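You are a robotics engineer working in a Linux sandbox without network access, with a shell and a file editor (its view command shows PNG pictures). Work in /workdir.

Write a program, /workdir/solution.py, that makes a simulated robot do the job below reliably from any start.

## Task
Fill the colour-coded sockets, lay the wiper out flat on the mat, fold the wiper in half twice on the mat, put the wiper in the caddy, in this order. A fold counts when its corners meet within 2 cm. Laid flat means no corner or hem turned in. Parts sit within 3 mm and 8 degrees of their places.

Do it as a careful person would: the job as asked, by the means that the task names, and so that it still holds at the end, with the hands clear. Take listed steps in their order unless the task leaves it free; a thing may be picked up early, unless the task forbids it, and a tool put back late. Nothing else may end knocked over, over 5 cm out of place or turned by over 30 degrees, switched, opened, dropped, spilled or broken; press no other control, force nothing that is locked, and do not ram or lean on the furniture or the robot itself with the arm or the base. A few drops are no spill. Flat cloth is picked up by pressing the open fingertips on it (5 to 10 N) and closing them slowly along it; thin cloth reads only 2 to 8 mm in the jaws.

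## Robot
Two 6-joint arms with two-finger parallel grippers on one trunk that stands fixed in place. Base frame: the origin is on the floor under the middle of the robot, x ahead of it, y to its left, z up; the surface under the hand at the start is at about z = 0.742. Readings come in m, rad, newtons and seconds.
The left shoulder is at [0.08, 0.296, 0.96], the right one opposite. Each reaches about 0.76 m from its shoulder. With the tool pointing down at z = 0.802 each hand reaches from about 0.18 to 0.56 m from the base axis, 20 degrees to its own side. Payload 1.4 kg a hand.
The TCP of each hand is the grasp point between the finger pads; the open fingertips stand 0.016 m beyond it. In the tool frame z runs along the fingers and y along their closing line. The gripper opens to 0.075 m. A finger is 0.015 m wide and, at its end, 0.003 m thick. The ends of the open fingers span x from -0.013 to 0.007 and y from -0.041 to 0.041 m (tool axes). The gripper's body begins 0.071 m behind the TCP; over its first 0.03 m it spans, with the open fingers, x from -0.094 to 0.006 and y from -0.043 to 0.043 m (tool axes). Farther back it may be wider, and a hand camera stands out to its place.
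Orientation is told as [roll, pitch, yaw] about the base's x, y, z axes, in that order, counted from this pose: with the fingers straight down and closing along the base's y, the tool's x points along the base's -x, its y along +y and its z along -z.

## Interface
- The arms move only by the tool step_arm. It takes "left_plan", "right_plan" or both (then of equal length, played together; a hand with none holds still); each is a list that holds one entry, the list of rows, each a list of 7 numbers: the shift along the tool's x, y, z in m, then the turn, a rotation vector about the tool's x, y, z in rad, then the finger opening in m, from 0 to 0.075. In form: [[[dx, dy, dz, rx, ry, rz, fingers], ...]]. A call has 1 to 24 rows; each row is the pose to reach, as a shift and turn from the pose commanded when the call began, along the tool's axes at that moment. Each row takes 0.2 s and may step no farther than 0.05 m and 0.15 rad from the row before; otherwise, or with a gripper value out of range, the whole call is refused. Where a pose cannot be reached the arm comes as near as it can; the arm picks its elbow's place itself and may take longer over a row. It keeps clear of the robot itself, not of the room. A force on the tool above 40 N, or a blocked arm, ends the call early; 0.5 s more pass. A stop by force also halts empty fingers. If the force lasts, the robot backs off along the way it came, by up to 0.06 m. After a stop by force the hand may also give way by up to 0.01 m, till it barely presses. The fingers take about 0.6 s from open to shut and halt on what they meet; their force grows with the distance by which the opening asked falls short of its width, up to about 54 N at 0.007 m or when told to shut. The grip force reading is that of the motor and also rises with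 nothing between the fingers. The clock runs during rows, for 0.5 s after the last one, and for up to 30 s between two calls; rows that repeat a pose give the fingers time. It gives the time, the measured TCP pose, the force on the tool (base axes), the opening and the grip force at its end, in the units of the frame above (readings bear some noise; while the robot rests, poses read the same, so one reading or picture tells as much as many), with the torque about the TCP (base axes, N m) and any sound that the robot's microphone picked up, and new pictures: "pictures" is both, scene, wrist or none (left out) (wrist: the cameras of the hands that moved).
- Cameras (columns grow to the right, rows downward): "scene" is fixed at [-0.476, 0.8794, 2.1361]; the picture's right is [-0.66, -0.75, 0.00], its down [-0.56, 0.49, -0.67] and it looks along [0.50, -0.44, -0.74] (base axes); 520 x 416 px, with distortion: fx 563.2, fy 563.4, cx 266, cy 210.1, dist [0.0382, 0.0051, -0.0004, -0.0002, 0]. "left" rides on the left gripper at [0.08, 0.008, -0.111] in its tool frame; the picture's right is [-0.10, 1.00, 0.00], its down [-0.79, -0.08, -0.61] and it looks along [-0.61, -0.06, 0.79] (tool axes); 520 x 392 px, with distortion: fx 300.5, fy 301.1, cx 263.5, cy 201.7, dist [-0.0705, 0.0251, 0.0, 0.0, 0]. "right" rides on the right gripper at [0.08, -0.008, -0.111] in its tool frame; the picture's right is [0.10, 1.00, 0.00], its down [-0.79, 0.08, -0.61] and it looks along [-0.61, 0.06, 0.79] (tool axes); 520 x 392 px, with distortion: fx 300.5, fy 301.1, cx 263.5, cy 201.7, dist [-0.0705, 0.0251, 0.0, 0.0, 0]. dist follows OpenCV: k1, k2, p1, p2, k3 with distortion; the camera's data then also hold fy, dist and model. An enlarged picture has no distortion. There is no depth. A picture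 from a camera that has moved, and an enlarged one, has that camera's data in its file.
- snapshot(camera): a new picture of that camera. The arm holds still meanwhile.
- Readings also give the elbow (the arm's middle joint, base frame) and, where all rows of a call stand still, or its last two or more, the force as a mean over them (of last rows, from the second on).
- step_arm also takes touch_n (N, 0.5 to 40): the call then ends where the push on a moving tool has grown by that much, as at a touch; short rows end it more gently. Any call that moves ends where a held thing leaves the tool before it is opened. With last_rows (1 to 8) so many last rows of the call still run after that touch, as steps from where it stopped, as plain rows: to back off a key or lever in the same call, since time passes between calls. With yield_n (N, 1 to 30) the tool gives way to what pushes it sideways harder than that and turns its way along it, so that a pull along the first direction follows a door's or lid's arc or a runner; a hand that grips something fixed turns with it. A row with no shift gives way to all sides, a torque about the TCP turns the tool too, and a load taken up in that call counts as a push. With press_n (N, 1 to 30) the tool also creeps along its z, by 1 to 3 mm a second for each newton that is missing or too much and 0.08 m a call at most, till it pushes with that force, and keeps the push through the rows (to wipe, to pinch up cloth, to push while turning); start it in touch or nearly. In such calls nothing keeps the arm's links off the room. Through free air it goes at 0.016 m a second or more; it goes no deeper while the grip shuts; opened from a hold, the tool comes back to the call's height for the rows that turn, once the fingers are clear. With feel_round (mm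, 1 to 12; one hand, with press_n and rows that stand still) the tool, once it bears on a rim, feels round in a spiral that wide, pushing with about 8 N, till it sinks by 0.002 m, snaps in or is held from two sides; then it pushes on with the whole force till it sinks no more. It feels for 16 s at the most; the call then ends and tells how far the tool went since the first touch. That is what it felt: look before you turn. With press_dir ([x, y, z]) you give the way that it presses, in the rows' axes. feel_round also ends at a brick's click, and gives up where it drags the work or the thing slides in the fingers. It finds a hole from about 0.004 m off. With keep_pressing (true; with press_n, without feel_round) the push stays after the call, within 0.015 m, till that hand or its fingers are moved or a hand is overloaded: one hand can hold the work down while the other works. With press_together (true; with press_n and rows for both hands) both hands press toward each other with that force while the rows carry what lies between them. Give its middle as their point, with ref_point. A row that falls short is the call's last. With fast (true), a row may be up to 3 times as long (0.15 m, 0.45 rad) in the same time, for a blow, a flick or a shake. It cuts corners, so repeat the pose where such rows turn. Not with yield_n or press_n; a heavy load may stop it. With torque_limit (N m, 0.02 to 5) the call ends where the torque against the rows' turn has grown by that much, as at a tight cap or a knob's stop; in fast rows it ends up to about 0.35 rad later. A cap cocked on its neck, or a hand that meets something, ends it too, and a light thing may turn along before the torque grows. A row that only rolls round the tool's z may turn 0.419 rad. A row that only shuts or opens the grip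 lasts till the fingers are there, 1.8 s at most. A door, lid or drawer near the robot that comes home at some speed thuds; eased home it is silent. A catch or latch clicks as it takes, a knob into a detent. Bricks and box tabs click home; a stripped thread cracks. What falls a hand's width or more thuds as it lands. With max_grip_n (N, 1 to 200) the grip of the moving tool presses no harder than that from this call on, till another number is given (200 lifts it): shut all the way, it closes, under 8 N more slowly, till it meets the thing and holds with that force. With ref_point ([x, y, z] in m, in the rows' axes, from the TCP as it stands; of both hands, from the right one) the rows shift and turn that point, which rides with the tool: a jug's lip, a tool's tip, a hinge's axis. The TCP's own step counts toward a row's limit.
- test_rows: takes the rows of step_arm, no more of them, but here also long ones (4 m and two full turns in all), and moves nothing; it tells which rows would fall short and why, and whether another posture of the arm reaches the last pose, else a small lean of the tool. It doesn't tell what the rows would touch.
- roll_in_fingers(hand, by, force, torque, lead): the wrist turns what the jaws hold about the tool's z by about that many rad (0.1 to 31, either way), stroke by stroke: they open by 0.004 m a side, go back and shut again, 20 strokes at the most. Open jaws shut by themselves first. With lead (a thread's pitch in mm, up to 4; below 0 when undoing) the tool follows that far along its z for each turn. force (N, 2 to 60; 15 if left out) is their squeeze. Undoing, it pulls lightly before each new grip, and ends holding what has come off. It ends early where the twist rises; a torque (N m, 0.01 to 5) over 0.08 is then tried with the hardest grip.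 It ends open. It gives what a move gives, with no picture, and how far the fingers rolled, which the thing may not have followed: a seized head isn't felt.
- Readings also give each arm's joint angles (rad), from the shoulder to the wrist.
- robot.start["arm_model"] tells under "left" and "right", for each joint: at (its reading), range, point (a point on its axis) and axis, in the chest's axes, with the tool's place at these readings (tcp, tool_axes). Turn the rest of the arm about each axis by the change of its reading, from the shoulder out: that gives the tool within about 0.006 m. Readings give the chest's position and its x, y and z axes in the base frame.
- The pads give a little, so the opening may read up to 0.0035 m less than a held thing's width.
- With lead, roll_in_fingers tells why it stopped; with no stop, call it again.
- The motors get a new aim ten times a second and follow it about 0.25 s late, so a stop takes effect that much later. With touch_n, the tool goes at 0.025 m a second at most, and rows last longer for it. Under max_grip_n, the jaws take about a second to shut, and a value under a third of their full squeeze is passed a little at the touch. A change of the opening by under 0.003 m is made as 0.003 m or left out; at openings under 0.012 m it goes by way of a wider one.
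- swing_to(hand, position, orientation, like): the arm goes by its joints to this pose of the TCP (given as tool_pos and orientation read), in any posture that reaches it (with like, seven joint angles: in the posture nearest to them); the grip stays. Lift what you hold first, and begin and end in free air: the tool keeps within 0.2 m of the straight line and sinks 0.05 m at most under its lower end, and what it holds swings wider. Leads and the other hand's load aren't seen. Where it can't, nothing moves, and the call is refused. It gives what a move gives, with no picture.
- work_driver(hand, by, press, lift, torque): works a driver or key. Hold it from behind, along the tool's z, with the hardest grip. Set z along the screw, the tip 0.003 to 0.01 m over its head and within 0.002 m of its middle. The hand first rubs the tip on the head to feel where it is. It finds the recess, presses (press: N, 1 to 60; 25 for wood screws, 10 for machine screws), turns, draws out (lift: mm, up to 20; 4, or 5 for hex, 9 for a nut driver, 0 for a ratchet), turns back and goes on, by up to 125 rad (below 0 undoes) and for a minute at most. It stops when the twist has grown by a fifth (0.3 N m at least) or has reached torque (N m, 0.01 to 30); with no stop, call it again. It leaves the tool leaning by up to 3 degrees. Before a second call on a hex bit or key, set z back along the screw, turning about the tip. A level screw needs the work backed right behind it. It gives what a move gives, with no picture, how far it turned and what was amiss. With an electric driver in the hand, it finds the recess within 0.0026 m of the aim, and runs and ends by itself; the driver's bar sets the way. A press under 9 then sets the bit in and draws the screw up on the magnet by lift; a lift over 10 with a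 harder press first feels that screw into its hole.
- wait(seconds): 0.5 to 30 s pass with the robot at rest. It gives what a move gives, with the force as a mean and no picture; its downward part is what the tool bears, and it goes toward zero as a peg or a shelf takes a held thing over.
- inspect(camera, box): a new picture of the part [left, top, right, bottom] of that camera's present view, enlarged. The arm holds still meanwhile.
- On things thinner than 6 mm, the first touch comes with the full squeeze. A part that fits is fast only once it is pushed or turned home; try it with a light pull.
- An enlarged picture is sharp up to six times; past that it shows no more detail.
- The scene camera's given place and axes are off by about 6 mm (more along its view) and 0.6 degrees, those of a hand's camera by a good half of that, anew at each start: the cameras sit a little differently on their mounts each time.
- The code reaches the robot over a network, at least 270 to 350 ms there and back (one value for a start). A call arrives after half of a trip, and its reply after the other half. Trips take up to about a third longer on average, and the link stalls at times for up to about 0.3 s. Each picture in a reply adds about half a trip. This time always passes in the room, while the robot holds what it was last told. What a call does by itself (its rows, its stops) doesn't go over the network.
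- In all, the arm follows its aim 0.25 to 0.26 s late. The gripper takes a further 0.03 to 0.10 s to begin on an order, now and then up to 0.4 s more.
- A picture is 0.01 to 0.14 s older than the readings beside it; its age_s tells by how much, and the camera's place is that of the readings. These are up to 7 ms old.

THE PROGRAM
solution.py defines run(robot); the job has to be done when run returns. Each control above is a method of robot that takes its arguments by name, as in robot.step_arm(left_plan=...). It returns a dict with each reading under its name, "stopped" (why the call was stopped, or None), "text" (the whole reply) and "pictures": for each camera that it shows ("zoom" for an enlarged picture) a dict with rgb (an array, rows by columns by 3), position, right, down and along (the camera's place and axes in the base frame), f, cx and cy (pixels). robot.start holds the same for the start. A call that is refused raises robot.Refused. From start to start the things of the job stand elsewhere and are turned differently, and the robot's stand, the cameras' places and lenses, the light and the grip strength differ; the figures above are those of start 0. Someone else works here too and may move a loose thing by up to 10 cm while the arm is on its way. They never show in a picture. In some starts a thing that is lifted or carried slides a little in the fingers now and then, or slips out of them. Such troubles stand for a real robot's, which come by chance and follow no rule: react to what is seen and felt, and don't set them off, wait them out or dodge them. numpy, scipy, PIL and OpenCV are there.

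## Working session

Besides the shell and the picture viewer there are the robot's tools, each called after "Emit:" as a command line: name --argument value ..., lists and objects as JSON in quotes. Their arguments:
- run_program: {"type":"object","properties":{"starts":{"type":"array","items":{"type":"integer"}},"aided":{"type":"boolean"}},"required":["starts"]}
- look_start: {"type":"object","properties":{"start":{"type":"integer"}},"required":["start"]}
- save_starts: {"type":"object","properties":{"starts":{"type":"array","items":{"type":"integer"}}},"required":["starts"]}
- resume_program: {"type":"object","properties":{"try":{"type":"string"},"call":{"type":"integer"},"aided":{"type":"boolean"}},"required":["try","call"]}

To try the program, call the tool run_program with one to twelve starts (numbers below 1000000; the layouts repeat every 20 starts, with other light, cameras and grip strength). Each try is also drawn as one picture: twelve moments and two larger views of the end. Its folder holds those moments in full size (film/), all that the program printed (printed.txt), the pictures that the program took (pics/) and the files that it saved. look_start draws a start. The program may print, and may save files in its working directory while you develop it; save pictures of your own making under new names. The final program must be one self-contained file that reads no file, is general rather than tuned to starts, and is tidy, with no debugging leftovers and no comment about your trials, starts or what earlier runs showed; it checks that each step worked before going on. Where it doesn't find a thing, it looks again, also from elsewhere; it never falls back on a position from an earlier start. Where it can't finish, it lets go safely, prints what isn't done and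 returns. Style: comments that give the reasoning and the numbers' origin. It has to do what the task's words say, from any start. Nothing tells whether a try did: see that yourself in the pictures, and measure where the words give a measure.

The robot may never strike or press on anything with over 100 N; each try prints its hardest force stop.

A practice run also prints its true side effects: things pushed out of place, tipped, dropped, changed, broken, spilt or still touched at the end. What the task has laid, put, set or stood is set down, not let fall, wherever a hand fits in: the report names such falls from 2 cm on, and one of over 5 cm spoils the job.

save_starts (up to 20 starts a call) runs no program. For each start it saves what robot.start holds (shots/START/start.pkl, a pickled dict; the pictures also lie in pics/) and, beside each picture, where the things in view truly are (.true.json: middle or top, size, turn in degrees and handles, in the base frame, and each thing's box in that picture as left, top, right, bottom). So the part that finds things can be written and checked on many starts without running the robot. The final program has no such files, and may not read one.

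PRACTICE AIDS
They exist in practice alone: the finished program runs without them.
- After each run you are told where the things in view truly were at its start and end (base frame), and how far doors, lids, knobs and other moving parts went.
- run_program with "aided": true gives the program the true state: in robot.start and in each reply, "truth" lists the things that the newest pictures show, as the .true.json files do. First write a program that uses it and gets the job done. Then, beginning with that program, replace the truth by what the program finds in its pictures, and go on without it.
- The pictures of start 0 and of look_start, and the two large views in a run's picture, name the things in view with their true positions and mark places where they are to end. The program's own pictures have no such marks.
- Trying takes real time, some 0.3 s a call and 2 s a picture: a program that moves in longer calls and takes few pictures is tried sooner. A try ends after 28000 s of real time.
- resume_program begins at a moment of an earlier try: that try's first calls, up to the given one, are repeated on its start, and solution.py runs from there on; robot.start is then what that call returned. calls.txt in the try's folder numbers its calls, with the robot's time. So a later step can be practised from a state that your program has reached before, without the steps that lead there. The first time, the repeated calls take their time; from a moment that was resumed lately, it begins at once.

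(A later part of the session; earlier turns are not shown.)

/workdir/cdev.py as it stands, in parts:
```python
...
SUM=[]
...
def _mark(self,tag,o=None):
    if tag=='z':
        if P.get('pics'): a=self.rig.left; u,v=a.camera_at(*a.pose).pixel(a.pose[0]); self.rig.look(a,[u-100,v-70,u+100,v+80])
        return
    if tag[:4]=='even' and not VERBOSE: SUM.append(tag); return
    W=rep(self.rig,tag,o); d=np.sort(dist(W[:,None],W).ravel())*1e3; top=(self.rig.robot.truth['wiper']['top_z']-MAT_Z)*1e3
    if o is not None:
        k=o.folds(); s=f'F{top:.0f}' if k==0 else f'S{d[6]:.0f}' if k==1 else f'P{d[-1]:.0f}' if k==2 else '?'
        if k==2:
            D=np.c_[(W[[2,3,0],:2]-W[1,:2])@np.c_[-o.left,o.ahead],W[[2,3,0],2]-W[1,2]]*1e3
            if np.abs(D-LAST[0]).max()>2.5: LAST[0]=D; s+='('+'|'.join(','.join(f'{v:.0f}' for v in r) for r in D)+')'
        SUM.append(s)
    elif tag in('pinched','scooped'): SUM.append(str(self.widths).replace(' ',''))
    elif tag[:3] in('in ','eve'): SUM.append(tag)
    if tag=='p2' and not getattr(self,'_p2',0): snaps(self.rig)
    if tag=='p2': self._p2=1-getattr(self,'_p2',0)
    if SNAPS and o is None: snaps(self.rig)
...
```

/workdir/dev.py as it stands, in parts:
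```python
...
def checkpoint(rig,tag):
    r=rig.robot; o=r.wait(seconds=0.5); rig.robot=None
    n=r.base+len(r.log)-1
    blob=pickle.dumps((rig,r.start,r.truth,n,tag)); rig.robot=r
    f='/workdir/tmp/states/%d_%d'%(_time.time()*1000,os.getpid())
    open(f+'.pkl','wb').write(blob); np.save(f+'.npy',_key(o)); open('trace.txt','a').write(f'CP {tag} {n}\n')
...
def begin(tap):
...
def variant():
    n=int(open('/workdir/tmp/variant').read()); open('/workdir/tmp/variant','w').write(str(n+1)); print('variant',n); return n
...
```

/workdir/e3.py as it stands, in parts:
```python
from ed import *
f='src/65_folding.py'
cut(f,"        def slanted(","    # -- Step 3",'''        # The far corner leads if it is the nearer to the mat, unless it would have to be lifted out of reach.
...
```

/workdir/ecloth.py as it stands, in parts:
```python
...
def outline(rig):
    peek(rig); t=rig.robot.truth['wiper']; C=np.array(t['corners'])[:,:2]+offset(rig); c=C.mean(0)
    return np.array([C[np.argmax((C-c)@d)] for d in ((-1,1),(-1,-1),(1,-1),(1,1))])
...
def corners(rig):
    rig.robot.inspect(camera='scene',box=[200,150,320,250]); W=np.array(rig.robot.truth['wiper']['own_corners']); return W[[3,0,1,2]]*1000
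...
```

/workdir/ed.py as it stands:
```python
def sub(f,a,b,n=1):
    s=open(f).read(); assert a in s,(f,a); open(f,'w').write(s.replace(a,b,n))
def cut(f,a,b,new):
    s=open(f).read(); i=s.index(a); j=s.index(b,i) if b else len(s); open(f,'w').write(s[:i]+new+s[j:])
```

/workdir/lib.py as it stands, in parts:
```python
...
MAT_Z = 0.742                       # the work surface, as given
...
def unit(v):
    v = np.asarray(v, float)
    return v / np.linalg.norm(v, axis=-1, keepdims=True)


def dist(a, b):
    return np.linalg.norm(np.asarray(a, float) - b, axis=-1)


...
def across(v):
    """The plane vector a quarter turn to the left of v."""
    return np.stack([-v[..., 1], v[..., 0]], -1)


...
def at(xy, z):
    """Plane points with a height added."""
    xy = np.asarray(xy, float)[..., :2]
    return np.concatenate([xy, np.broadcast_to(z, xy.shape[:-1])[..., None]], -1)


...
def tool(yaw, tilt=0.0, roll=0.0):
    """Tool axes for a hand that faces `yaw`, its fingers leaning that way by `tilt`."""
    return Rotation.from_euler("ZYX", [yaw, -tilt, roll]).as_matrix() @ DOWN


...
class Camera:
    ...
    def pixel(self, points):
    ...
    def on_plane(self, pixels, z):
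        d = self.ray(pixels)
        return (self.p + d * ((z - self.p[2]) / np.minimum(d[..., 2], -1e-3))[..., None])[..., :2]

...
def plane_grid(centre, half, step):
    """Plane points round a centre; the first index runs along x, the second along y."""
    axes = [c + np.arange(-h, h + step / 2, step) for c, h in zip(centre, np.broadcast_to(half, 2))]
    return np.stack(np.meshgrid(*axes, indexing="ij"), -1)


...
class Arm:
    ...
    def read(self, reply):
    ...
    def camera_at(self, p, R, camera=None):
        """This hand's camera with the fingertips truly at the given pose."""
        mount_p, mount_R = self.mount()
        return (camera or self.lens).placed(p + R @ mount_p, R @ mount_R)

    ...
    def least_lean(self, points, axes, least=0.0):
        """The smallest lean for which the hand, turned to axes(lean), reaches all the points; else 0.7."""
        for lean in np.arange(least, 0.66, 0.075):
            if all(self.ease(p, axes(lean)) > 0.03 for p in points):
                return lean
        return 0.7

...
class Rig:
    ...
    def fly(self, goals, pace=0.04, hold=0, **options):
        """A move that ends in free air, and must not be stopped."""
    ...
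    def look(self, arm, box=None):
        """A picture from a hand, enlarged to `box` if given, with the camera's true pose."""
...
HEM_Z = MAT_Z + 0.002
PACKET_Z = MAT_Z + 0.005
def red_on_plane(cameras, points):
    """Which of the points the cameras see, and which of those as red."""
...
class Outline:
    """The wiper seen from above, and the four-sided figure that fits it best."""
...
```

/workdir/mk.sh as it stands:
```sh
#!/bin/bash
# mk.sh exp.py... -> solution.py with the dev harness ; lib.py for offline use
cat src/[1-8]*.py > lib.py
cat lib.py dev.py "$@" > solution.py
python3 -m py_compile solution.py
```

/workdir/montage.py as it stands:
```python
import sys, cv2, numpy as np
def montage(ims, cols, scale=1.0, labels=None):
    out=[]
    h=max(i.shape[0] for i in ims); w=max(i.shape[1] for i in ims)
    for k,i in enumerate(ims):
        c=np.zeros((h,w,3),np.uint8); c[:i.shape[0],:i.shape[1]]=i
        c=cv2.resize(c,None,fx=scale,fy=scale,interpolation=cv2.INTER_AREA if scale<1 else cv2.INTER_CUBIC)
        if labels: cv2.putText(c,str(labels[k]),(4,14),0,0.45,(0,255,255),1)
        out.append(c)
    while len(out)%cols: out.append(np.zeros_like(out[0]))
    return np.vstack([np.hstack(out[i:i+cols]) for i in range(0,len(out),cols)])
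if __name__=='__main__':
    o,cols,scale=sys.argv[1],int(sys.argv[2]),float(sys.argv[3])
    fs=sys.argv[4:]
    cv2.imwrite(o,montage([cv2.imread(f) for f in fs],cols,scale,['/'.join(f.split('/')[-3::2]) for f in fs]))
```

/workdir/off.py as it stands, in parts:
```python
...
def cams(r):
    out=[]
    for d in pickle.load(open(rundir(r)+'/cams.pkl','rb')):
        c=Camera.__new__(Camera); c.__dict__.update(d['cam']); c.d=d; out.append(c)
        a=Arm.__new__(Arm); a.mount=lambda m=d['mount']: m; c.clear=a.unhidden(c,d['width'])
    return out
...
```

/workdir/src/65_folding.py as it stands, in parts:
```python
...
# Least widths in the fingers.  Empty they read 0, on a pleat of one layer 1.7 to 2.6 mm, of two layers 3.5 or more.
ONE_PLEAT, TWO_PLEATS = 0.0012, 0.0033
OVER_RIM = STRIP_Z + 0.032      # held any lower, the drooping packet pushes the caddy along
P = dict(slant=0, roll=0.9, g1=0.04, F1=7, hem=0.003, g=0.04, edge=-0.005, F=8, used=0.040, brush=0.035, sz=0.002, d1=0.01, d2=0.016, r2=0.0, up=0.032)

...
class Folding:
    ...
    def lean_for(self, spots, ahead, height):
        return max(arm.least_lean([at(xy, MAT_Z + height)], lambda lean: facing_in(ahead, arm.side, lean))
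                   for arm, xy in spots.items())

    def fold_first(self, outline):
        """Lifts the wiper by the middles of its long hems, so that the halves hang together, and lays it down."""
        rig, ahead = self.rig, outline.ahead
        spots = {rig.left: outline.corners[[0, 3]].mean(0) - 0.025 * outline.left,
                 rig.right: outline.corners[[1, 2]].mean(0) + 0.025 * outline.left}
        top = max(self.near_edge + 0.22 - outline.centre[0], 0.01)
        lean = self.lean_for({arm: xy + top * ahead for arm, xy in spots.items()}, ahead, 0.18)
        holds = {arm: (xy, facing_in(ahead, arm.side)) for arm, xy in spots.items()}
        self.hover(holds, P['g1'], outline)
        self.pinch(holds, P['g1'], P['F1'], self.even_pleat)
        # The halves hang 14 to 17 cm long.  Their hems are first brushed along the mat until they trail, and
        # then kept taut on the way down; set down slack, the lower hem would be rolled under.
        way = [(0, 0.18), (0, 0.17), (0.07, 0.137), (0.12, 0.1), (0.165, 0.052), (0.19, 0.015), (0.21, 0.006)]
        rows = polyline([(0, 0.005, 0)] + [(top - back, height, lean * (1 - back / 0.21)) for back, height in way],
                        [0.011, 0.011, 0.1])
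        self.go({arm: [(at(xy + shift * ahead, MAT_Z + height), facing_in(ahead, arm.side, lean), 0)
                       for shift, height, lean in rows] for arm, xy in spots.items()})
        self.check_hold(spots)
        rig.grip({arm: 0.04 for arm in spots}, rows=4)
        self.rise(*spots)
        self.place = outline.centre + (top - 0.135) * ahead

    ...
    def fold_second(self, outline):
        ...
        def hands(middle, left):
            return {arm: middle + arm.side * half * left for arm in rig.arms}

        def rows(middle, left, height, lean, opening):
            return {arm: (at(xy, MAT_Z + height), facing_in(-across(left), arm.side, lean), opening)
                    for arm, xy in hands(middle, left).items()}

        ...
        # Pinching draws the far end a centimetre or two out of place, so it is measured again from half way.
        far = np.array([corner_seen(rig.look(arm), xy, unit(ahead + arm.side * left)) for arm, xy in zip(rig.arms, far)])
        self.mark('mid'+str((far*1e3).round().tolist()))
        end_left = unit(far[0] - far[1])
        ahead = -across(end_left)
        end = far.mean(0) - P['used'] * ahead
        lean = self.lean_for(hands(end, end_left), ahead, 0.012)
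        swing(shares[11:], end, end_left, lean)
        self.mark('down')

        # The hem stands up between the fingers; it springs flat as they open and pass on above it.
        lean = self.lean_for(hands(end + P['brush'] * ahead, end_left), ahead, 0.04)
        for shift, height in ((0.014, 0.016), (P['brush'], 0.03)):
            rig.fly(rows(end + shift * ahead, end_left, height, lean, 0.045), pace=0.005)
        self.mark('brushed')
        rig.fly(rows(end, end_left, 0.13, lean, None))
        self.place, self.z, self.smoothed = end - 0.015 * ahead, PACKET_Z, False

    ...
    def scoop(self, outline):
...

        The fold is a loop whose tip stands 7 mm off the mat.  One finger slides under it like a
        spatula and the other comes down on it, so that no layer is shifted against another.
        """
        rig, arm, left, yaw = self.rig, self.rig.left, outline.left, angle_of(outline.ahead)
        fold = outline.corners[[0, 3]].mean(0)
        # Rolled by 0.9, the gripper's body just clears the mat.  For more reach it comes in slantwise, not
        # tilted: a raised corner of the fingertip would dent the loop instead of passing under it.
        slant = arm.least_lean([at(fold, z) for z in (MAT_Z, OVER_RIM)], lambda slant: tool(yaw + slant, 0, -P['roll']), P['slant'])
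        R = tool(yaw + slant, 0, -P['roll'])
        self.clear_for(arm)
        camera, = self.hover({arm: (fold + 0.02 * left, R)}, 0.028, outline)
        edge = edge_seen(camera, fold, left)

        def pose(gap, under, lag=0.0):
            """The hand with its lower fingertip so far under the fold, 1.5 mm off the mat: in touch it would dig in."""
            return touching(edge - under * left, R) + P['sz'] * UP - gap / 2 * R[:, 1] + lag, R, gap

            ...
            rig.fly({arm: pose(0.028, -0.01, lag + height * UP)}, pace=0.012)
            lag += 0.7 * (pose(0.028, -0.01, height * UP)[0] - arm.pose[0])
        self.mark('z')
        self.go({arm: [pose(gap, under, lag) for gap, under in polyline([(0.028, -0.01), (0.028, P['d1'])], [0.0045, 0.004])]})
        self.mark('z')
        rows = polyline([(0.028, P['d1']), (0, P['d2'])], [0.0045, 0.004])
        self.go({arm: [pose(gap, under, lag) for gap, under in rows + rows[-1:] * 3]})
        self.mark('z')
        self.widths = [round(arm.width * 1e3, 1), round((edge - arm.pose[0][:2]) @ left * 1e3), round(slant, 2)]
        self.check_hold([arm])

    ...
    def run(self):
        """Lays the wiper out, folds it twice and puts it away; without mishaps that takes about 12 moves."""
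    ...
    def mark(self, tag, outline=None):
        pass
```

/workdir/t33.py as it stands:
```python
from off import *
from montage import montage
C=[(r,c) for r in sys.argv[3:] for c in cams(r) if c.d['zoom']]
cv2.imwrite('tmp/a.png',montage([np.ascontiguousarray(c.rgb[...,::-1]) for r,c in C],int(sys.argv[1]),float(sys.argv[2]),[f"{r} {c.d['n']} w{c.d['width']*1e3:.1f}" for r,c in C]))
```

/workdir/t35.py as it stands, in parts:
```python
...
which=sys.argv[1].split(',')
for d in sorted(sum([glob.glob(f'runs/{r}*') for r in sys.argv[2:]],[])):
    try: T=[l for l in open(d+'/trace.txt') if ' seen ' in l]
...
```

View /workdir/tmp/a.png

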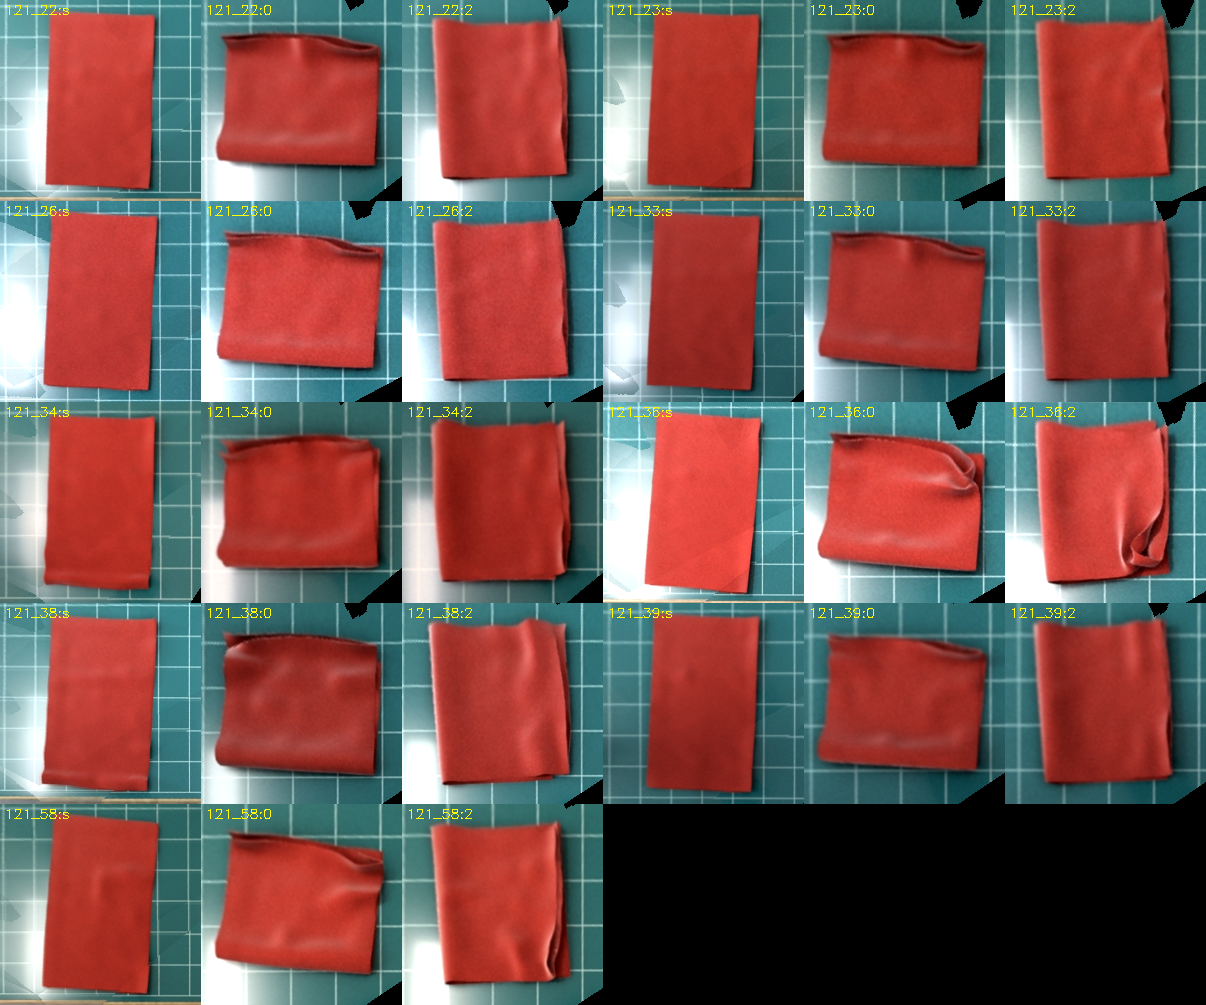

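```bash
cd /workdir && python3 - <<'E'
from ed import *
f='src/65_folding.py'
sub(f,"slant = arm.least_lean([at(fold, z) for z in (MAT_Z, OVER_RIM)], lambda slant: tool(yaw + slant, 0, -P['roll']), P['slant'])",
"slant = arm.least_lean([at(fold - 0.03 * left, z) for z in (MAT_Z, OVER_RIM)], lambda slant: tool(yaw + slant, 0, -P['roll']), P['slant'])")
sub(f,'''        spots = {rig.left: outline.corners[[0, 3]].mean(0) - 0.025 * outline.left,
                 rig.right: outline.corners[[1, 2]].mean(0) + 0.025 * outline.left}''','''        # The near half goes underneath and loses 2 to 8 mm on the way, most on the left; the holds make up for it.
        spots = {rig.left: outline.corners[[0, 3]].mean(0) - 0.025 * outline.left + 0.0035 * ahead,
                 rig.right: outline.corners[[1, 2]].mean(0) + 0.025 * outline.left + 0.001 * ahead}''')
sub(f,"round(slant, 2)]","round(float(slant), 2)]")
E
cat > x11.py <<'E'
VERBOSE=0
_adv=Folding.advance
def experiment(tap):
    rig=begin(tap); P.update(eval(open('/workdir/tmp/vars').read())[variant()]); n=[0]
    def adv(self):
        if n[0]: checkpoint(rig,'wiper')
        n[0]+=1; return _adv(self)
    def stop(self,o): raise SystemExit('')
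    setattr(Folding,P.get('stop','line_up'),stop); Folding.advance=adv
    try: rig.fold.run()
    except (SystemExit,Unfinished) as e: print(e,*SUM)
E
echo "[dict(stop='turn_packet')]*9" > tmp/vars; echo 0 > tmp/variant; ./mk.sh cdev.py x11.py; for s in 36 58 34 38; do echo $s; grep -B3 -A1 "pinched" runs/121_start$s/trace.txt | cut -c1-120; done; grep -B6 pinched runs/121_start3[48]/trace.txt | grep CP
```

```text
36
273 seen t404 [[448,34,1],[451,-242,1],[453,-244,2],[457,33,1]] top13 w39.8,74.9 | size[168 276] flaw5 [3 5 3 2] err[8 2
CP wiper 282
289 seen t431 [[307,8,1],[583,-9,1],[586,-7,3],[309,17,1]] top12 w39.8,74.9 | size[167 278] flaw4 [6 5 3 4] err[8 3 1 2]
297 pinched t445 [[336,-1,2],[578,-9,1],[580,-6,3],[336,8,5]] top22 w4.0,3.6
301 mid[[579.0, -6.0], [573.0, -170.0]] t448 [[430,-9,82],[578,-8,1],[579,-5,3],[431,0,85]] top101 w4.0,3.6
58
257 seen t397 [[348,67,1],[624,41,1],[626,42,2],[350,73,1]] top10 w39.9,74.9 | size[168 277] flaw4 [4 4 2 3] err[7 3 1 1
CP wiper 265
273 seen t419 [[345,62,1],[622,45,1],[625,47,2],[347,69,1]] top9 w39.9,74.9 | size[168 276] flaw4 [3 4 3 4] err[8 4 1 1]
281 pinched t433 [[376,53,4],[620,47,1],[622,49,3],[376,59,7]] top20 w3.9,3.8
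285 mid[[621.0, 47.0], [609.0, -119.0]] t436 [[468,49,82],[620,47,1],[622,49,3],[468,55,86]] top97 w3.8,3.8
34
290 seen t447 [[267,57,1],[543,48,1],[544,53,3],[266,64,2]] top11 w40.3,75.1 | size[169 278] flaw4 [5 2 2 3] err[6 5 1 1
CP wiper 301
309 seen t480 [[265,58,1],[534,49,1],[534,54,3],[263,62,3]] top11 w40.0,74.4 | size[169 273] flaw4 [6 3 3 4] err[7 5 1 3
317 pinched t494 [[291,53,4],[529,46,1],[522,58,2],[291,57,12]] top20 w3.7,4.1
321 mid[[523.0, 57.0], [527.0, -105.0]] t498 [[382,51,85],[530,46,1],[523,58,2],[382,55,93]] top101 w3.7,4.1
38
279 seen t455 [[345,61,1],[621,43,1],[623,46,3],[344,67,2]] top9 w40.0,74.9 | size[167 276] flaw3 [4 1 3 2] err[6 3 1 2]
CP wiper 290
298 seen t490 [[352,58,12],[614,48,1],[614,51,3],[343,62,12]] top16 w40.0,74.9 | size[168 272] flaw4 [6 4 1 1] err[11  2
306 pinched t505 [[374,56,7],[608,47,1],[608,51,2],[368,55,17]] top21 w4.0,4.3
310 mid[[609.0, 51.0], [603.0, -114.0]] t508 [[462,51,87],[609,47,1],[608,51,2],[456,50,97]] top100 w4.0,4.3
runs/121_start34/trace.txt-CP wiper 268
runs/121_start34/trace.txt-CP wiper 283
runs/121_start34/trace.txt-CP wiper 301
runs/121_start38/trace.txt-CP wiper 257
runs/121_start38/trace.txt-CP wiper 272
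runs/121_start38/trace.txt-CP wiper 290
```

Emit:
resume_program --try "121_start36" --call 282 --aided true

```text
start 36: the program ran to its end; ended at 471 s after 34 calls; force stops 0; side effects: none; picture: runs/135_start36/film.png
truly, at the start (base frame, m): oil dropper middle [0.355, 0.349, 0.782], turned -24.0 degrees; tip brush middle [0.338, 0.209, 0.776], turned -52.0 degrees; green gauge middle [0.349, 0.287, 0.773], turned 39.0 degrees; red gauge middle [0.325, 0.49, 0.773], turned -51.0 degrees; wax stick middle [0.395, 0.424, 0.771], turned 179.0 degrees; wiper middle [0.516, -0.388, 0.742], its own corners [[0.324, -0.298, 0.742], [0.384, -0.558, 0.742], [0.713, -0.482, 0.741], [0.646, -0.212, 0.743]], 99% lying open; mat top [0.52, -0.07, 0.742], turned -90.0 degrees; caddy top [0.588, 0.275, 0.744], turned -90.0 degrees; caddy middle [0.56, 0.275, 0.752], turned -90.0 degrees
truly, at the end (base frame, m): tip brush middle [0.428, 0.314, 0.78], turned -24.0 degrees; green gauge middle [0.428, 0.274, 0.776], turned 70.0 degrees; red gauge middle [0.429, 0.234, 0.776], turned -15.0 degrees; wax stick middle [0.428, 0.194, 0.774], turned 174.0 degrees; wiper middle [0.514, -0.077, 0.746], its own corners [[0.572, -0.01, 0.763], [0.589, -0.006, 0.743], [0.591, -0.003, 0.745], [0.582, -0.004, 0.761]], 26% lying open; mat top [0.52, -0.07, 0.742], turned -90.0 degrees; caddy top [0.588, 0.275, 0.744], turned -90.0 degrees; caddy middle [0.56, 0.275, 0.752], turned -90.0 degrees
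variant 0
 S9 [4.2,6.5] P27(2,3,2|-7,1,18|-16,-6,20)
```

Emit:
resume_program --try "121_start58" --call 265 --aided true

```text
start 58: the program ran to its end; ended at 459 s after 35 calls; force stops 0; side effects: none; picture: runs/136_start58/film.png
truly, at the start (base frame, m): oil dropper middle [0.517, 0.487, 0.782], turned 81.0 degrees; tip brush middle [0.409, 0.236, 0.776], turned 48.0 degrees; green gauge middle [0.445, 0.529, 0.773], turned 105.0 degrees; red gauge middle [0.455, 0.569, 0.773], turned 98.0 degrees; wax stick middle [0.373, 0.411, 0.771], turned -160.0 degrees; wiper middle [0.511, -0.372, 0.741], its own corners [[0.396, -0.195, 0.744], [0.309, -0.448, 0.739], [0.629, -0.556, 0.741], [0.714, -0.291, 0.741]], 99% lying open; mat top [0.57, -0.02, 0.742], turned -90.0 degrees; caddy top [0.638, 0.325, 0.744], turned -90.0 degrees
truly, at the end (base frame, m): oil dropper middle [0.477, 0.405, 0.786], turned -171.0 degrees; tip brush middle [0.478, 0.365, 0.78], turned 68.0 degrees; green gauge middle [0.477, 0.325, 0.776], turned 90.0 degrees; red gauge middle [0.478, 0.284, 0.776], turned 59.0 degrees; wax stick middle [0.478, 0.244, 0.774], turned -165.0 degrees; wiper middle [0.568, -0.031, 0.746], its own corners [[0.622, 0.036, 0.762], [0.639, 0.046, 0.743], [0.641, 0.048, 0.745], [0.631, 0.042, 0.761]], 26% lying open; mat top [0.57, -0.02, 0.742], turned -90.0 degrees; caddy top [0.638, 0.325, 0.744], turned -90.0 degrees; caddy middle [0.61, 0.325, 0.752], turned -90.0 degrees
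truly, parts that move: spares box lid flap turns from 90 (shut) to 0 (open) degrees: 0 at the start, 0 to 0 on the way, 0 at the end; spares box right lid wing turns from 90 (shut) to 0 (open) degrees: 0 at the start, 0 to 0 on the way, 0 at the end
variant 1
 S7 [3.9,4.5] P28(2,2,2|-8,-5,18|-16,-11,19)
```

Emit:
resume_program --try "121_start34" --call 283 --aided true

```text
start 34: the program ran to its end; ended at 487 s after 34 calls; force stops 0; side effects: none; picture: runs/137_start34/film.png
truly, at the start (base frame, m): oil dropper middle [0.457, 0.541, 0.782], turned -83.0 degrees; tip brush middle [0.304, 0.335, 0.776], turned 121.0 degrees; green gauge middle [0.265, 0.554, 0.773], turned 172.0 degrees; red gauge middle [0.275, 0.235, 0.773], turned -110.0 degrees; wax stick middle [0.292, 0.285, 0.771], turned 85.0 degrees; wiper middle [0.488, -0.35, 0.742], its own corners [[0.297, -0.258, 0.742], [0.355, -0.518, 0.742], [0.685, -0.446, 0.741], [0.62, -0.176, 0.743]], 99% lying open; mat top [0.47, -0.02, 0.742], turned -90.0 degrees; caddy top [0.538, 0.325, 0.744], turned -90.0 degrees; caddy middle [0.51, 0.325, 0.752], turned -90.0 degrees; spares box lid flap middle [0.44, 0.905, 0.741], turned to 0.0 degrees (shut 90.0, open 0.0)
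truly, at the end (base frame, m): oil dropper middle [0.378, 0.405, 0.786], turned -55.0 degrees; tip brush middle [0.378, 0.364, 0.78], turned 141.0 degrees; green gauge middle [0.378, 0.324, 0.776], turned 157.0 degrees; red gauge middle [0.378, 0.284, 0.776], turned -82.0 degrees; wax stick middle [0.378, 0.244, 0.774], turned -155.0 degrees; wiper middle [0.476, -0.023, 0.747], its own corners [[0.539, 0.055, 0.761], [0.537, 0.051, 0.743], [0.537, 0.056, 0.744], [0.544, 0.057, 0.759]], 27% lying open; mat top [0.47, -0.02, 0.742], turned -90.0 degrees; caddy top [0.538, 0.325, 0.744], turned -90.0 degrees; caddy middle [0.51, 0.325, 0.752], turned -90.0 degrees; leaflet middle [0.817, 0.061, 0.873], turned -90.0 degrees
truly, parts that move: spares box lid flap turns from 90 (shut) to 0 (open) degrees: 0 at the start, 0 to 0 on the way, 0 at the end
variant 2
 S7 [4.1,4.1] P19(-0,5,1|7,6,16|2,4,18)
```

Emit:
resume_program --try "121_start38" --call 272 --aided true

```text
start 38: the program ran to its end; ended at 499 s after 34 calls; force stops 0; side effects: none; picture: runs/138_start38/film.png
truly, at the start (base frame, m): oil dropper middle [0.517, 0.487, 0.782], turned 81.0 degrees; tip brush middle [0.409, 0.236, 0.776], turned 48.0 degrees; green gauge middle [0.445, 0.529, 0.773], turned 105.0 degrees; red gauge middle [0.455, 0.569, 0.773], turned 98.0 degrees; wax stick middle [0.373, 0.411, 0.771], turned -160.0 degrees; wiper middle [0.511, -0.372, 0.741], its own corners [[0.396, -0.195, 0.744], [0.309, -0.448, 0.739], [0.629, -0.556, 0.741], [0.714, -0.291, 0.741]], 99% lying open; mat top [0.57, -0.02, 0.742], turned -90.0 degrees; caddy top [0.638, 0.325, 0.744], turned -90.0 degrees
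truly, at the end (base frame, m): oil dropper middle [0.478, 0.405, 0.786], turned 179.0 degrees; tip brush middle [0.478, 0.364, 0.78], turned 67.0 degrees; green gauge middle [0.478, 0.325, 0.776], turned 89.0 degrees; red gauge middle [0.479, 0.284, 0.776], turned 59.0 degrees; wax stick middle [0.478, 0.244, 0.774], turned -166.0 degrees; wiper middle [0.562, -0.03, 0.746], its own corners [[0.619, 0.045, 0.758], [0.629, 0.05, 0.743], [0.629, 0.053, 0.745], [0.623, 0.047, 0.76]], 25% lying open; mat top [0.57, -0.02, 0.742], turned -90.0 degrees; caddy top [0.638, 0.325, 0.744], turned -90.0 degrees; caddy middle [0.61, 0.325, 0.752], turned -90.0 degrees
truly, parts that move: spares box lid flap turns from 90 (shut) to 0 (open) degrees: 0 at the start, 0 to 0 on the way, 0 at the end; spares box right lid wing turns from 90 (shut) to 0 (open) degrees: 0 at the start, 0 to 0 on the way, 0 at the end
variant 3
 S6 [3.6,4.3] P19(-0,3,2|-6,-3,17|-10,-5,15)
```

```bash
cd /workdir && cat > t36.py <<'E'
from off import *
from montage import montage
ims=[];lab=[]
for d in sorted(sum([glob.glob(f'runs/{r}*') for r in sys.argv[1:]],[])):
    C=cams(d)
    for i,c in enumerate(C):
        if not c.d['zoom'] and c.d['width']<.009 and c.d['pose'][0][2]<MAT_Z+.012 and c.d['width']>0 and abs(c.d['pose'][1][2,0])>.3:
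            ims.append(np.ascontiguousarray(c.rgb[85:235,160:360,::-1])); lab.append(f"{d[5:].replace('start','')} {c.d['arm'][0]} w{c.d['width']*1e3:.1f}")
    S=[c for c in C if c.d['pose'][0][2]>.9 and not c.d['zoom']][-1]; o=Outline([S],S.on_plane(np.array([260.,120]),MAT_Z)[:2],PACKET_Z); u,v=S.pixel(at(o.centre,PACKET_Z)).astype(int)
    v=max(v,75); ims.append(np.ascontiguousarray(S.rgb[v-75:v+75,u-100:u+100,::-1])); lab.append('')
cv2.imwrite('tmp/a.png',montage([cv2.resize(i,None,fx=2,fy=2,interpolation=cv2.INTER_CUBIC) for i in ims],3,1.0,lab))
E
python3 t36.py 135 136 137 138
```

```text
(no output)
```

View /workdir/tmp/a.png

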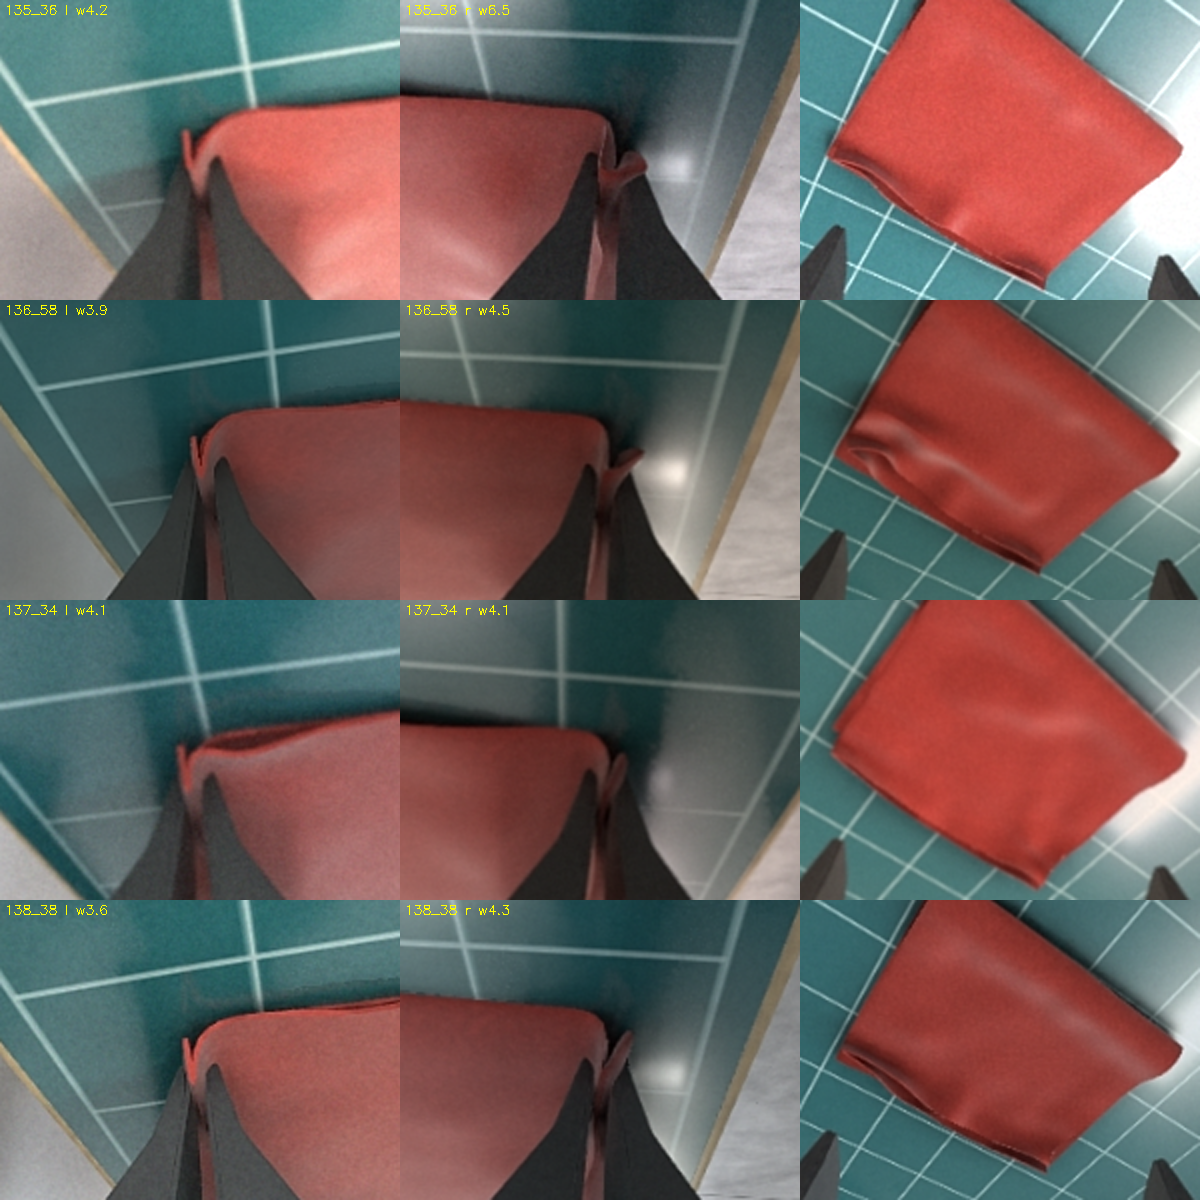

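```bash
cd /workdir && python3 - <<'E'
from ed import *
f='src/65_folding.py'
sub(f,"        self.mark('down')\n","        self.mark('down'); self.mark('zz')\n")
sub(f,"            rig.fly(rows(end + shift * ahead, end_left, height, lean, 0.045), pace=0.005)\n","            rig.fly(rows(end + shift * ahead, end_left, height, lean, 0.045), pace=0.005)\n            self.mark('zz')\n")
sub(f,"        rig.fly(rows(end, end_left, 0.13, lean, None))\n","        rig.fly(rows(end, end_left, 0.13, lean, None)); self.mark('zz'); SUM.append(f'lean{lean:.2f}')\n")
sub('cdev.py',"    if tag[:4]=='even'","""    if tag=='zz':
        for a in self.rig.arms if P.get('pics2') else (): u,v=a.camera_at(*a.pose).pixel(a.pose[0]); self.rig.look(a,[u-110,v-60,u+110,v+105])
        return
    if tag[:4]=='even'""")
E
echo "[dict(stop='turn_packet',pics2=1)]*9" > tmp/vars; echo 0 > tmp/variant; ./mk.sh cdev.py x11.py
```

```text
(no output)
```

Emit:
resume_program --try "121_start58" --call 265 --aided true

```text
start 58: the program ran to its end; ended at 463 s after 43 calls; force stops 0; side effects: none; picture: runs/139_start58/film.png
truly, at the start (base frame, m): oil dropper middle [0.517, 0.487, 0.782], turned 81.0 degrees; tip brush middle [0.409, 0.236, 0.776], turned 48.0 degrees; green gauge middle [0.445, 0.529, 0.773], turned 105.0 degrees; red gauge middle [0.455, 0.569, 0.773], turned 98.0 degrees; wax stick middle [0.373, 0.411, 0.771], turned -160.0 degrees; wiper middle [0.511, -0.372, 0.741], its own corners [[0.396, -0.195, 0.744], [0.309, -0.448, 0.739], [0.629, -0.556, 0.741], [0.714, -0.291, 0.741]], 99% lying open; mat top [0.57, -0.02, 0.742], turned -90.0 degrees; caddy top [0.638, 0.325, 0.744], turned -90.0 degrees
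truly, at the end (base frame, m): oil dropper middle [0.477, 0.405, 0.786], turned -171.0 degrees; tip brush middle [0.478, 0.365, 0.78], turned 68.0 degrees; green gauge middle [0.477, 0.325, 0.776], turned 90.0 degrees; red gauge middle [0.478, 0.284, 0.776], turned 59.0 degrees; wax stick middle [0.478, 0.244, 0.774], turned -165.0 degrees; wiper middle [0.567, -0.034, 0.746], its own corners [[0.619, 0.034, 0.762], [0.638, 0.044, 0.743], [0.639, 0.046, 0.745], [0.628, 0.04, 0.762]], 26% lying open; mat top [0.57, -0.02, 0.742], turned -90.0 degrees; caddy top [0.638, 0.325, 0.744], turned -90.0 degrees; caddy middle [0.61, 0.325, 0.752], turned -90.0 degrees
variant 0
 S7 [3.8,4.7] lean0.38 P29(1,2,2|-10,-4,19|-19,-11,19)
```

```bash
cd /workdir && python3 t33.py 4 0.6 139
```

```text
(no output)
```

View /workdir/tmp/a.png

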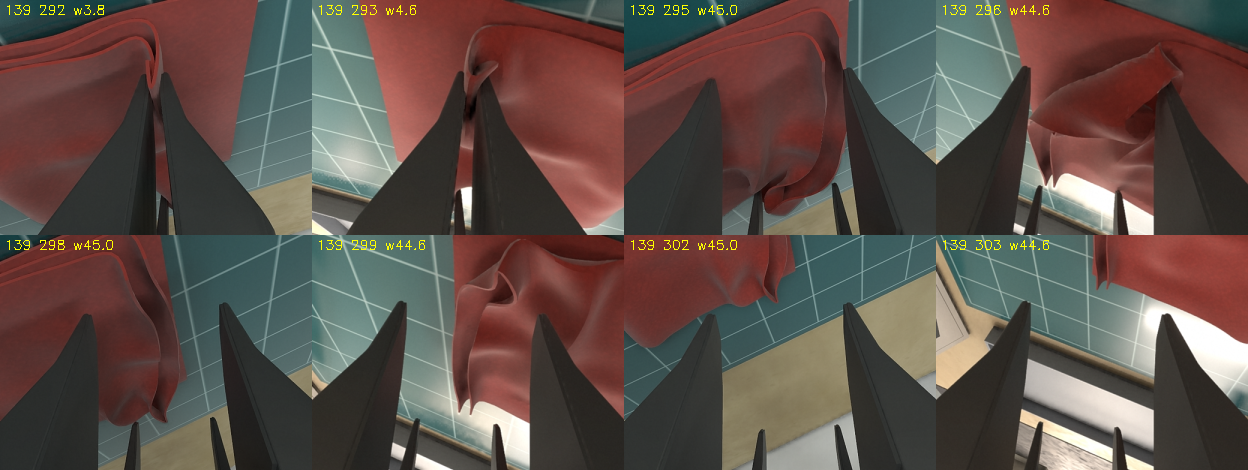

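```bash
cd /workdir && cat > t37.py <<'E'
from off import *
for d in sorted(sum([glob.glob(f'runs/{r}*') for r in sys.argv[1:]],[])):
    C=cams(d); L=pickle.load(open(d+'/log.pkl','rb')); s=''; base=C[0].d['n']-[i for i,l in enumerate(L) if l[0] in('snapshot',)][0] if L[0][2]['time_s']>1 else 0
    for c in C:
        p,R=c.d['pose']
        if not c.d['zoom'] and abs(p[2]-MAT_Z-.06)<.012 and abs(c.d['width']-.04)<.002 and abs(R[2,0])>.35 and abs(R[0,1])>.9:
            W=np.array(c.d['truth']['wiper']['own_corners'])
            if dist(W[0],W[3])>.05: continue
            ah=unit(R[:2,1]*np.sign(R[0,1]))
            steps=plane_grid([0,0],[.04,.008],.0005); r=[]
            for z in (HEM_Z,MAT_Z+.006):
                seen,red=red_on_plane([c],at(p[:2]+steps@[ah,across(ah)],z)); r.append(.04-.08*red.mean())
            ws=[l[2][c.d['arm']+'_finger_gap'] for l in L[c.d['n']-base:c.d['n']-base+9] if l[0]=='step_arm']
            s+=f" {c.d['arm'][0]} hem{r[0]*1e3:.0f}/{r[1]*1e3:.0f} seen{seen.mean():.1f} w{min(ws)*1e3:.1f}"
    print(d[5:],s[:200])
E
python3 t37.py 121_start2[236] 121_start3[34689] 121_start58 135 136 137 138 139
```

```text
121_start22  l hem-13/-13 seen1.0 w3.9 r hem-16/-16 seen1.0 w3.6
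121_start23  l hem-19/-18 seen1.0 w4.0 r hem-13/-14 seen1.0 w6.2
121_start26  l hem-17/-17 seen1.0 w3.7 r hem-15/-15 seen1.0 w4.0
121_start33  l hem-16/-16 seen1.0 w3.9 r hem-14/-14 seen1.0 w4.2
121_start34  l hem-16/-15 seen1.0 w3.0 r hem-15/-15 seen1.0 w4.1 l hem-10/-9 seen1.0 w3.7 r hem-13/-13 seen1.0 w4.1
121_start36  l hem-16/-15 seen1.0 w4.0 r hem-8/-14 seen1.0 w3.6
121_start38  l hem-17/-16 seen1.0 w3.2 r hem-15/-15 seen1.0 w4.0 l hem-2/-2 seen1.0 w4.0 r hem-13/-13 seen1.0 w4.3
121_start39  l hem-16/-15 seen1.0 w4.0 r hem-15/-15 seen1.0 w3.8
121_start58  l hem-17/-16 seen1.0 w3.8 r hem-13/-13 seen1.0 w3.8
135_start36  l hem-16/-15 seen1.0 w4.2 r hem-10/-14 seen1.0 w6.2
136_start58  l hem-16/-15 seen1.0 w3.9 r hem-13/-13 seen1.0 w4.5
137_start34  l hem-16/-15 seen1.0 w4.1 r hem-16/-15 seen1.0 w3.7
138_start38  l hem-16/-15 seen1.0 w3.6 r hem-15/-14 seen1.0 w4.3
139_start58  l hem-16/-15 seen1.0 w3.8 r hem-14/-13 seen1.0 w4.7
```

```bash
cd /workdir && python3 - <<'E'
from ed import *
f='src/65_folding.py'
cut(f,"        # The hem stands up between the fingers; it springs","        self.mark('brushed')",'''        # The hem stands up between the fingers.  The near one stays in front of it while they open, and
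        # then passes on above it, so that it springs out flat.
        lean = self.lean_for(hands(end + 0.036 * ahead, end_left), ahead, 0.04)
        for shift, height in P['rel']:
            near = at(end + shift * ahead, height) + 0.0225 * at(np.cos(lean) * ahead, np.sin(lean))
            rig.fly(rows(near[:2], end_left, near[2], lean, 0.045), pace=0.005)
            self.mark('zz')
''')
sub(f,"P = dict(","P = dict(rel=((0.002, 0.016), (0.013, 0.028)), ")
sub(f,"0.0012, 0.0033","0.0012, 0.0028")
E
echo "[dict(stop='turn_packet',pics2=1)]*9" > tmp/vars; echo 0 > tmp/variant; ./mk.sh cdev.py x11.py
```

```text
(no output)
```

Emit:
resume_program --try "121_start58" --call 265 --aided true

```text
start 58: the program ran to its end; ended at 487 s after 61 calls; force stops 0; side effects: none; picture: runs/140_start58/film.png
truly, at the start (base frame, m): oil dropper middle [0.517, 0.487, 0.782], turned 81.0 degrees; tip brush middle [0.409, 0.236, 0.776], turned 48.0 degrees; green gauge middle [0.445, 0.529, 0.773], turned 105.0 degrees; red gauge middle [0.455, 0.569, 0.773], turned 98.0 degrees; wax stick middle [0.373, 0.411, 0.771], turned -160.0 degrees; wiper middle [0.511, -0.372, 0.741], its own corners [[0.396, -0.195, 0.744], [0.309, -0.448, 0.739], [0.629, -0.556, 0.741], [0.714, -0.291, 0.741]], 99% lying open; mat top [0.57, -0.02, 0.742], turned -90.0 degrees; caddy top [0.638, 0.325, 0.744], turned -90.0 degrees
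truly, at the end (base frame, m): oil dropper middle [0.477, 0.405, 0.786], turned -171.0 degrees; tip brush middle [0.478, 0.365, 0.78], turned 68.0 degrees; green gauge middle [0.477, 0.325, 0.776], turned 90.0 degrees; red gauge middle [0.478, 0.284, 0.776], turned 59.0 degrees; wax stick middle [0.478, 0.244, 0.774], turned -165.0 degrees; wiper middle [0.573, -0.032, 0.746], its own corners [[0.613, 0.039, 0.761], [0.645, 0.043, 0.743], [0.647, 0.045, 0.745], [0.638, 0.039, 0.762]], 26% lying open; mat top [0.57, -0.02, 0.742], turned -90.0 degrees; caddy top [0.638, 0.325, 0.744], turned -90.0 degrees; caddy middle [0.61, 0.325, 0.752], turned -90.0 degrees
variant 0
trying again: the wiper lies neither flat nor evenly folded
trying again: the wiper lies neither flat nor evenly folded
the wiper lies neither flat nor evenly folded S7 [3.8,4.1] lean0.38 ? ? ?
```

Emit:
resume_program --try "121_start36" --call 282 --aided true

```text
start 36: the program ran to its end; ended at 479 s after 44 calls; force stops 0; side effects: none; picture: runs/141_start36/film.png
truly, at the start (base frame, m): oil dropper middle [0.355, 0.349, 0.782], turned -24.0 degrees; tip brush middle [0.338, 0.209, 0.776], turned -52.0 degrees; green gauge middle [0.349, 0.287, 0.773], turned 39.0 degrees; red gauge middle [0.325, 0.49, 0.773], turned -51.0 degrees; wax stick middle [0.395, 0.424, 0.771], turned 179.0 degrees; wiper middle [0.516, -0.388, 0.742], its own corners [[0.324, -0.298, 0.742], [0.384, -0.558, 0.742], [0.713, -0.482, 0.741], [0.646, -0.212, 0.743]], 99% lying open; mat top [0.52, -0.07, 0.742], turned -90.0 degrees; caddy top [0.588, 0.275, 0.744], turned -90.0 degrees; caddy middle [0.56, 0.275, 0.752], turned -90.0 degrees
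truly, at the end (base frame, m): oil dropper middle [0.427, 0.355, 0.786], turned -7.0 degrees; tip brush middle [0.428, 0.314, 0.78], turned -24.0 degrees; green gauge middle [0.428, 0.274, 0.776], turned 70.0 degrees; red gauge middle [0.429, 0.234, 0.776], turned -15.0 degrees; wax stick middle [0.428, 0.194, 0.774], turned 174.0 degrees; wiper middle [0.522, -0.081, 0.747], its own corners [[0.576, -0.012, 0.762], [0.588, 0.0, 0.743], [0.589, 0.003, 0.745], [0.58, -0.002, 0.761]], 26% lying open; mat top [0.52, -0.07, 0.742], turned -90.0 degrees; caddy top [0.588, 0.275, 0.744], turned -90.0 degrees; caddy middle [0.56, 0.275, 0.752], turned -90.0 degrees
variant 1
 S9 [4.1,5.3] lean0.30 P26(1,3,2|-8,-2,18|-12,-12,19)
```

```bash
cd /workdir && python3 t33.py 4 0.6 140 141
```

```text
(no output)
```

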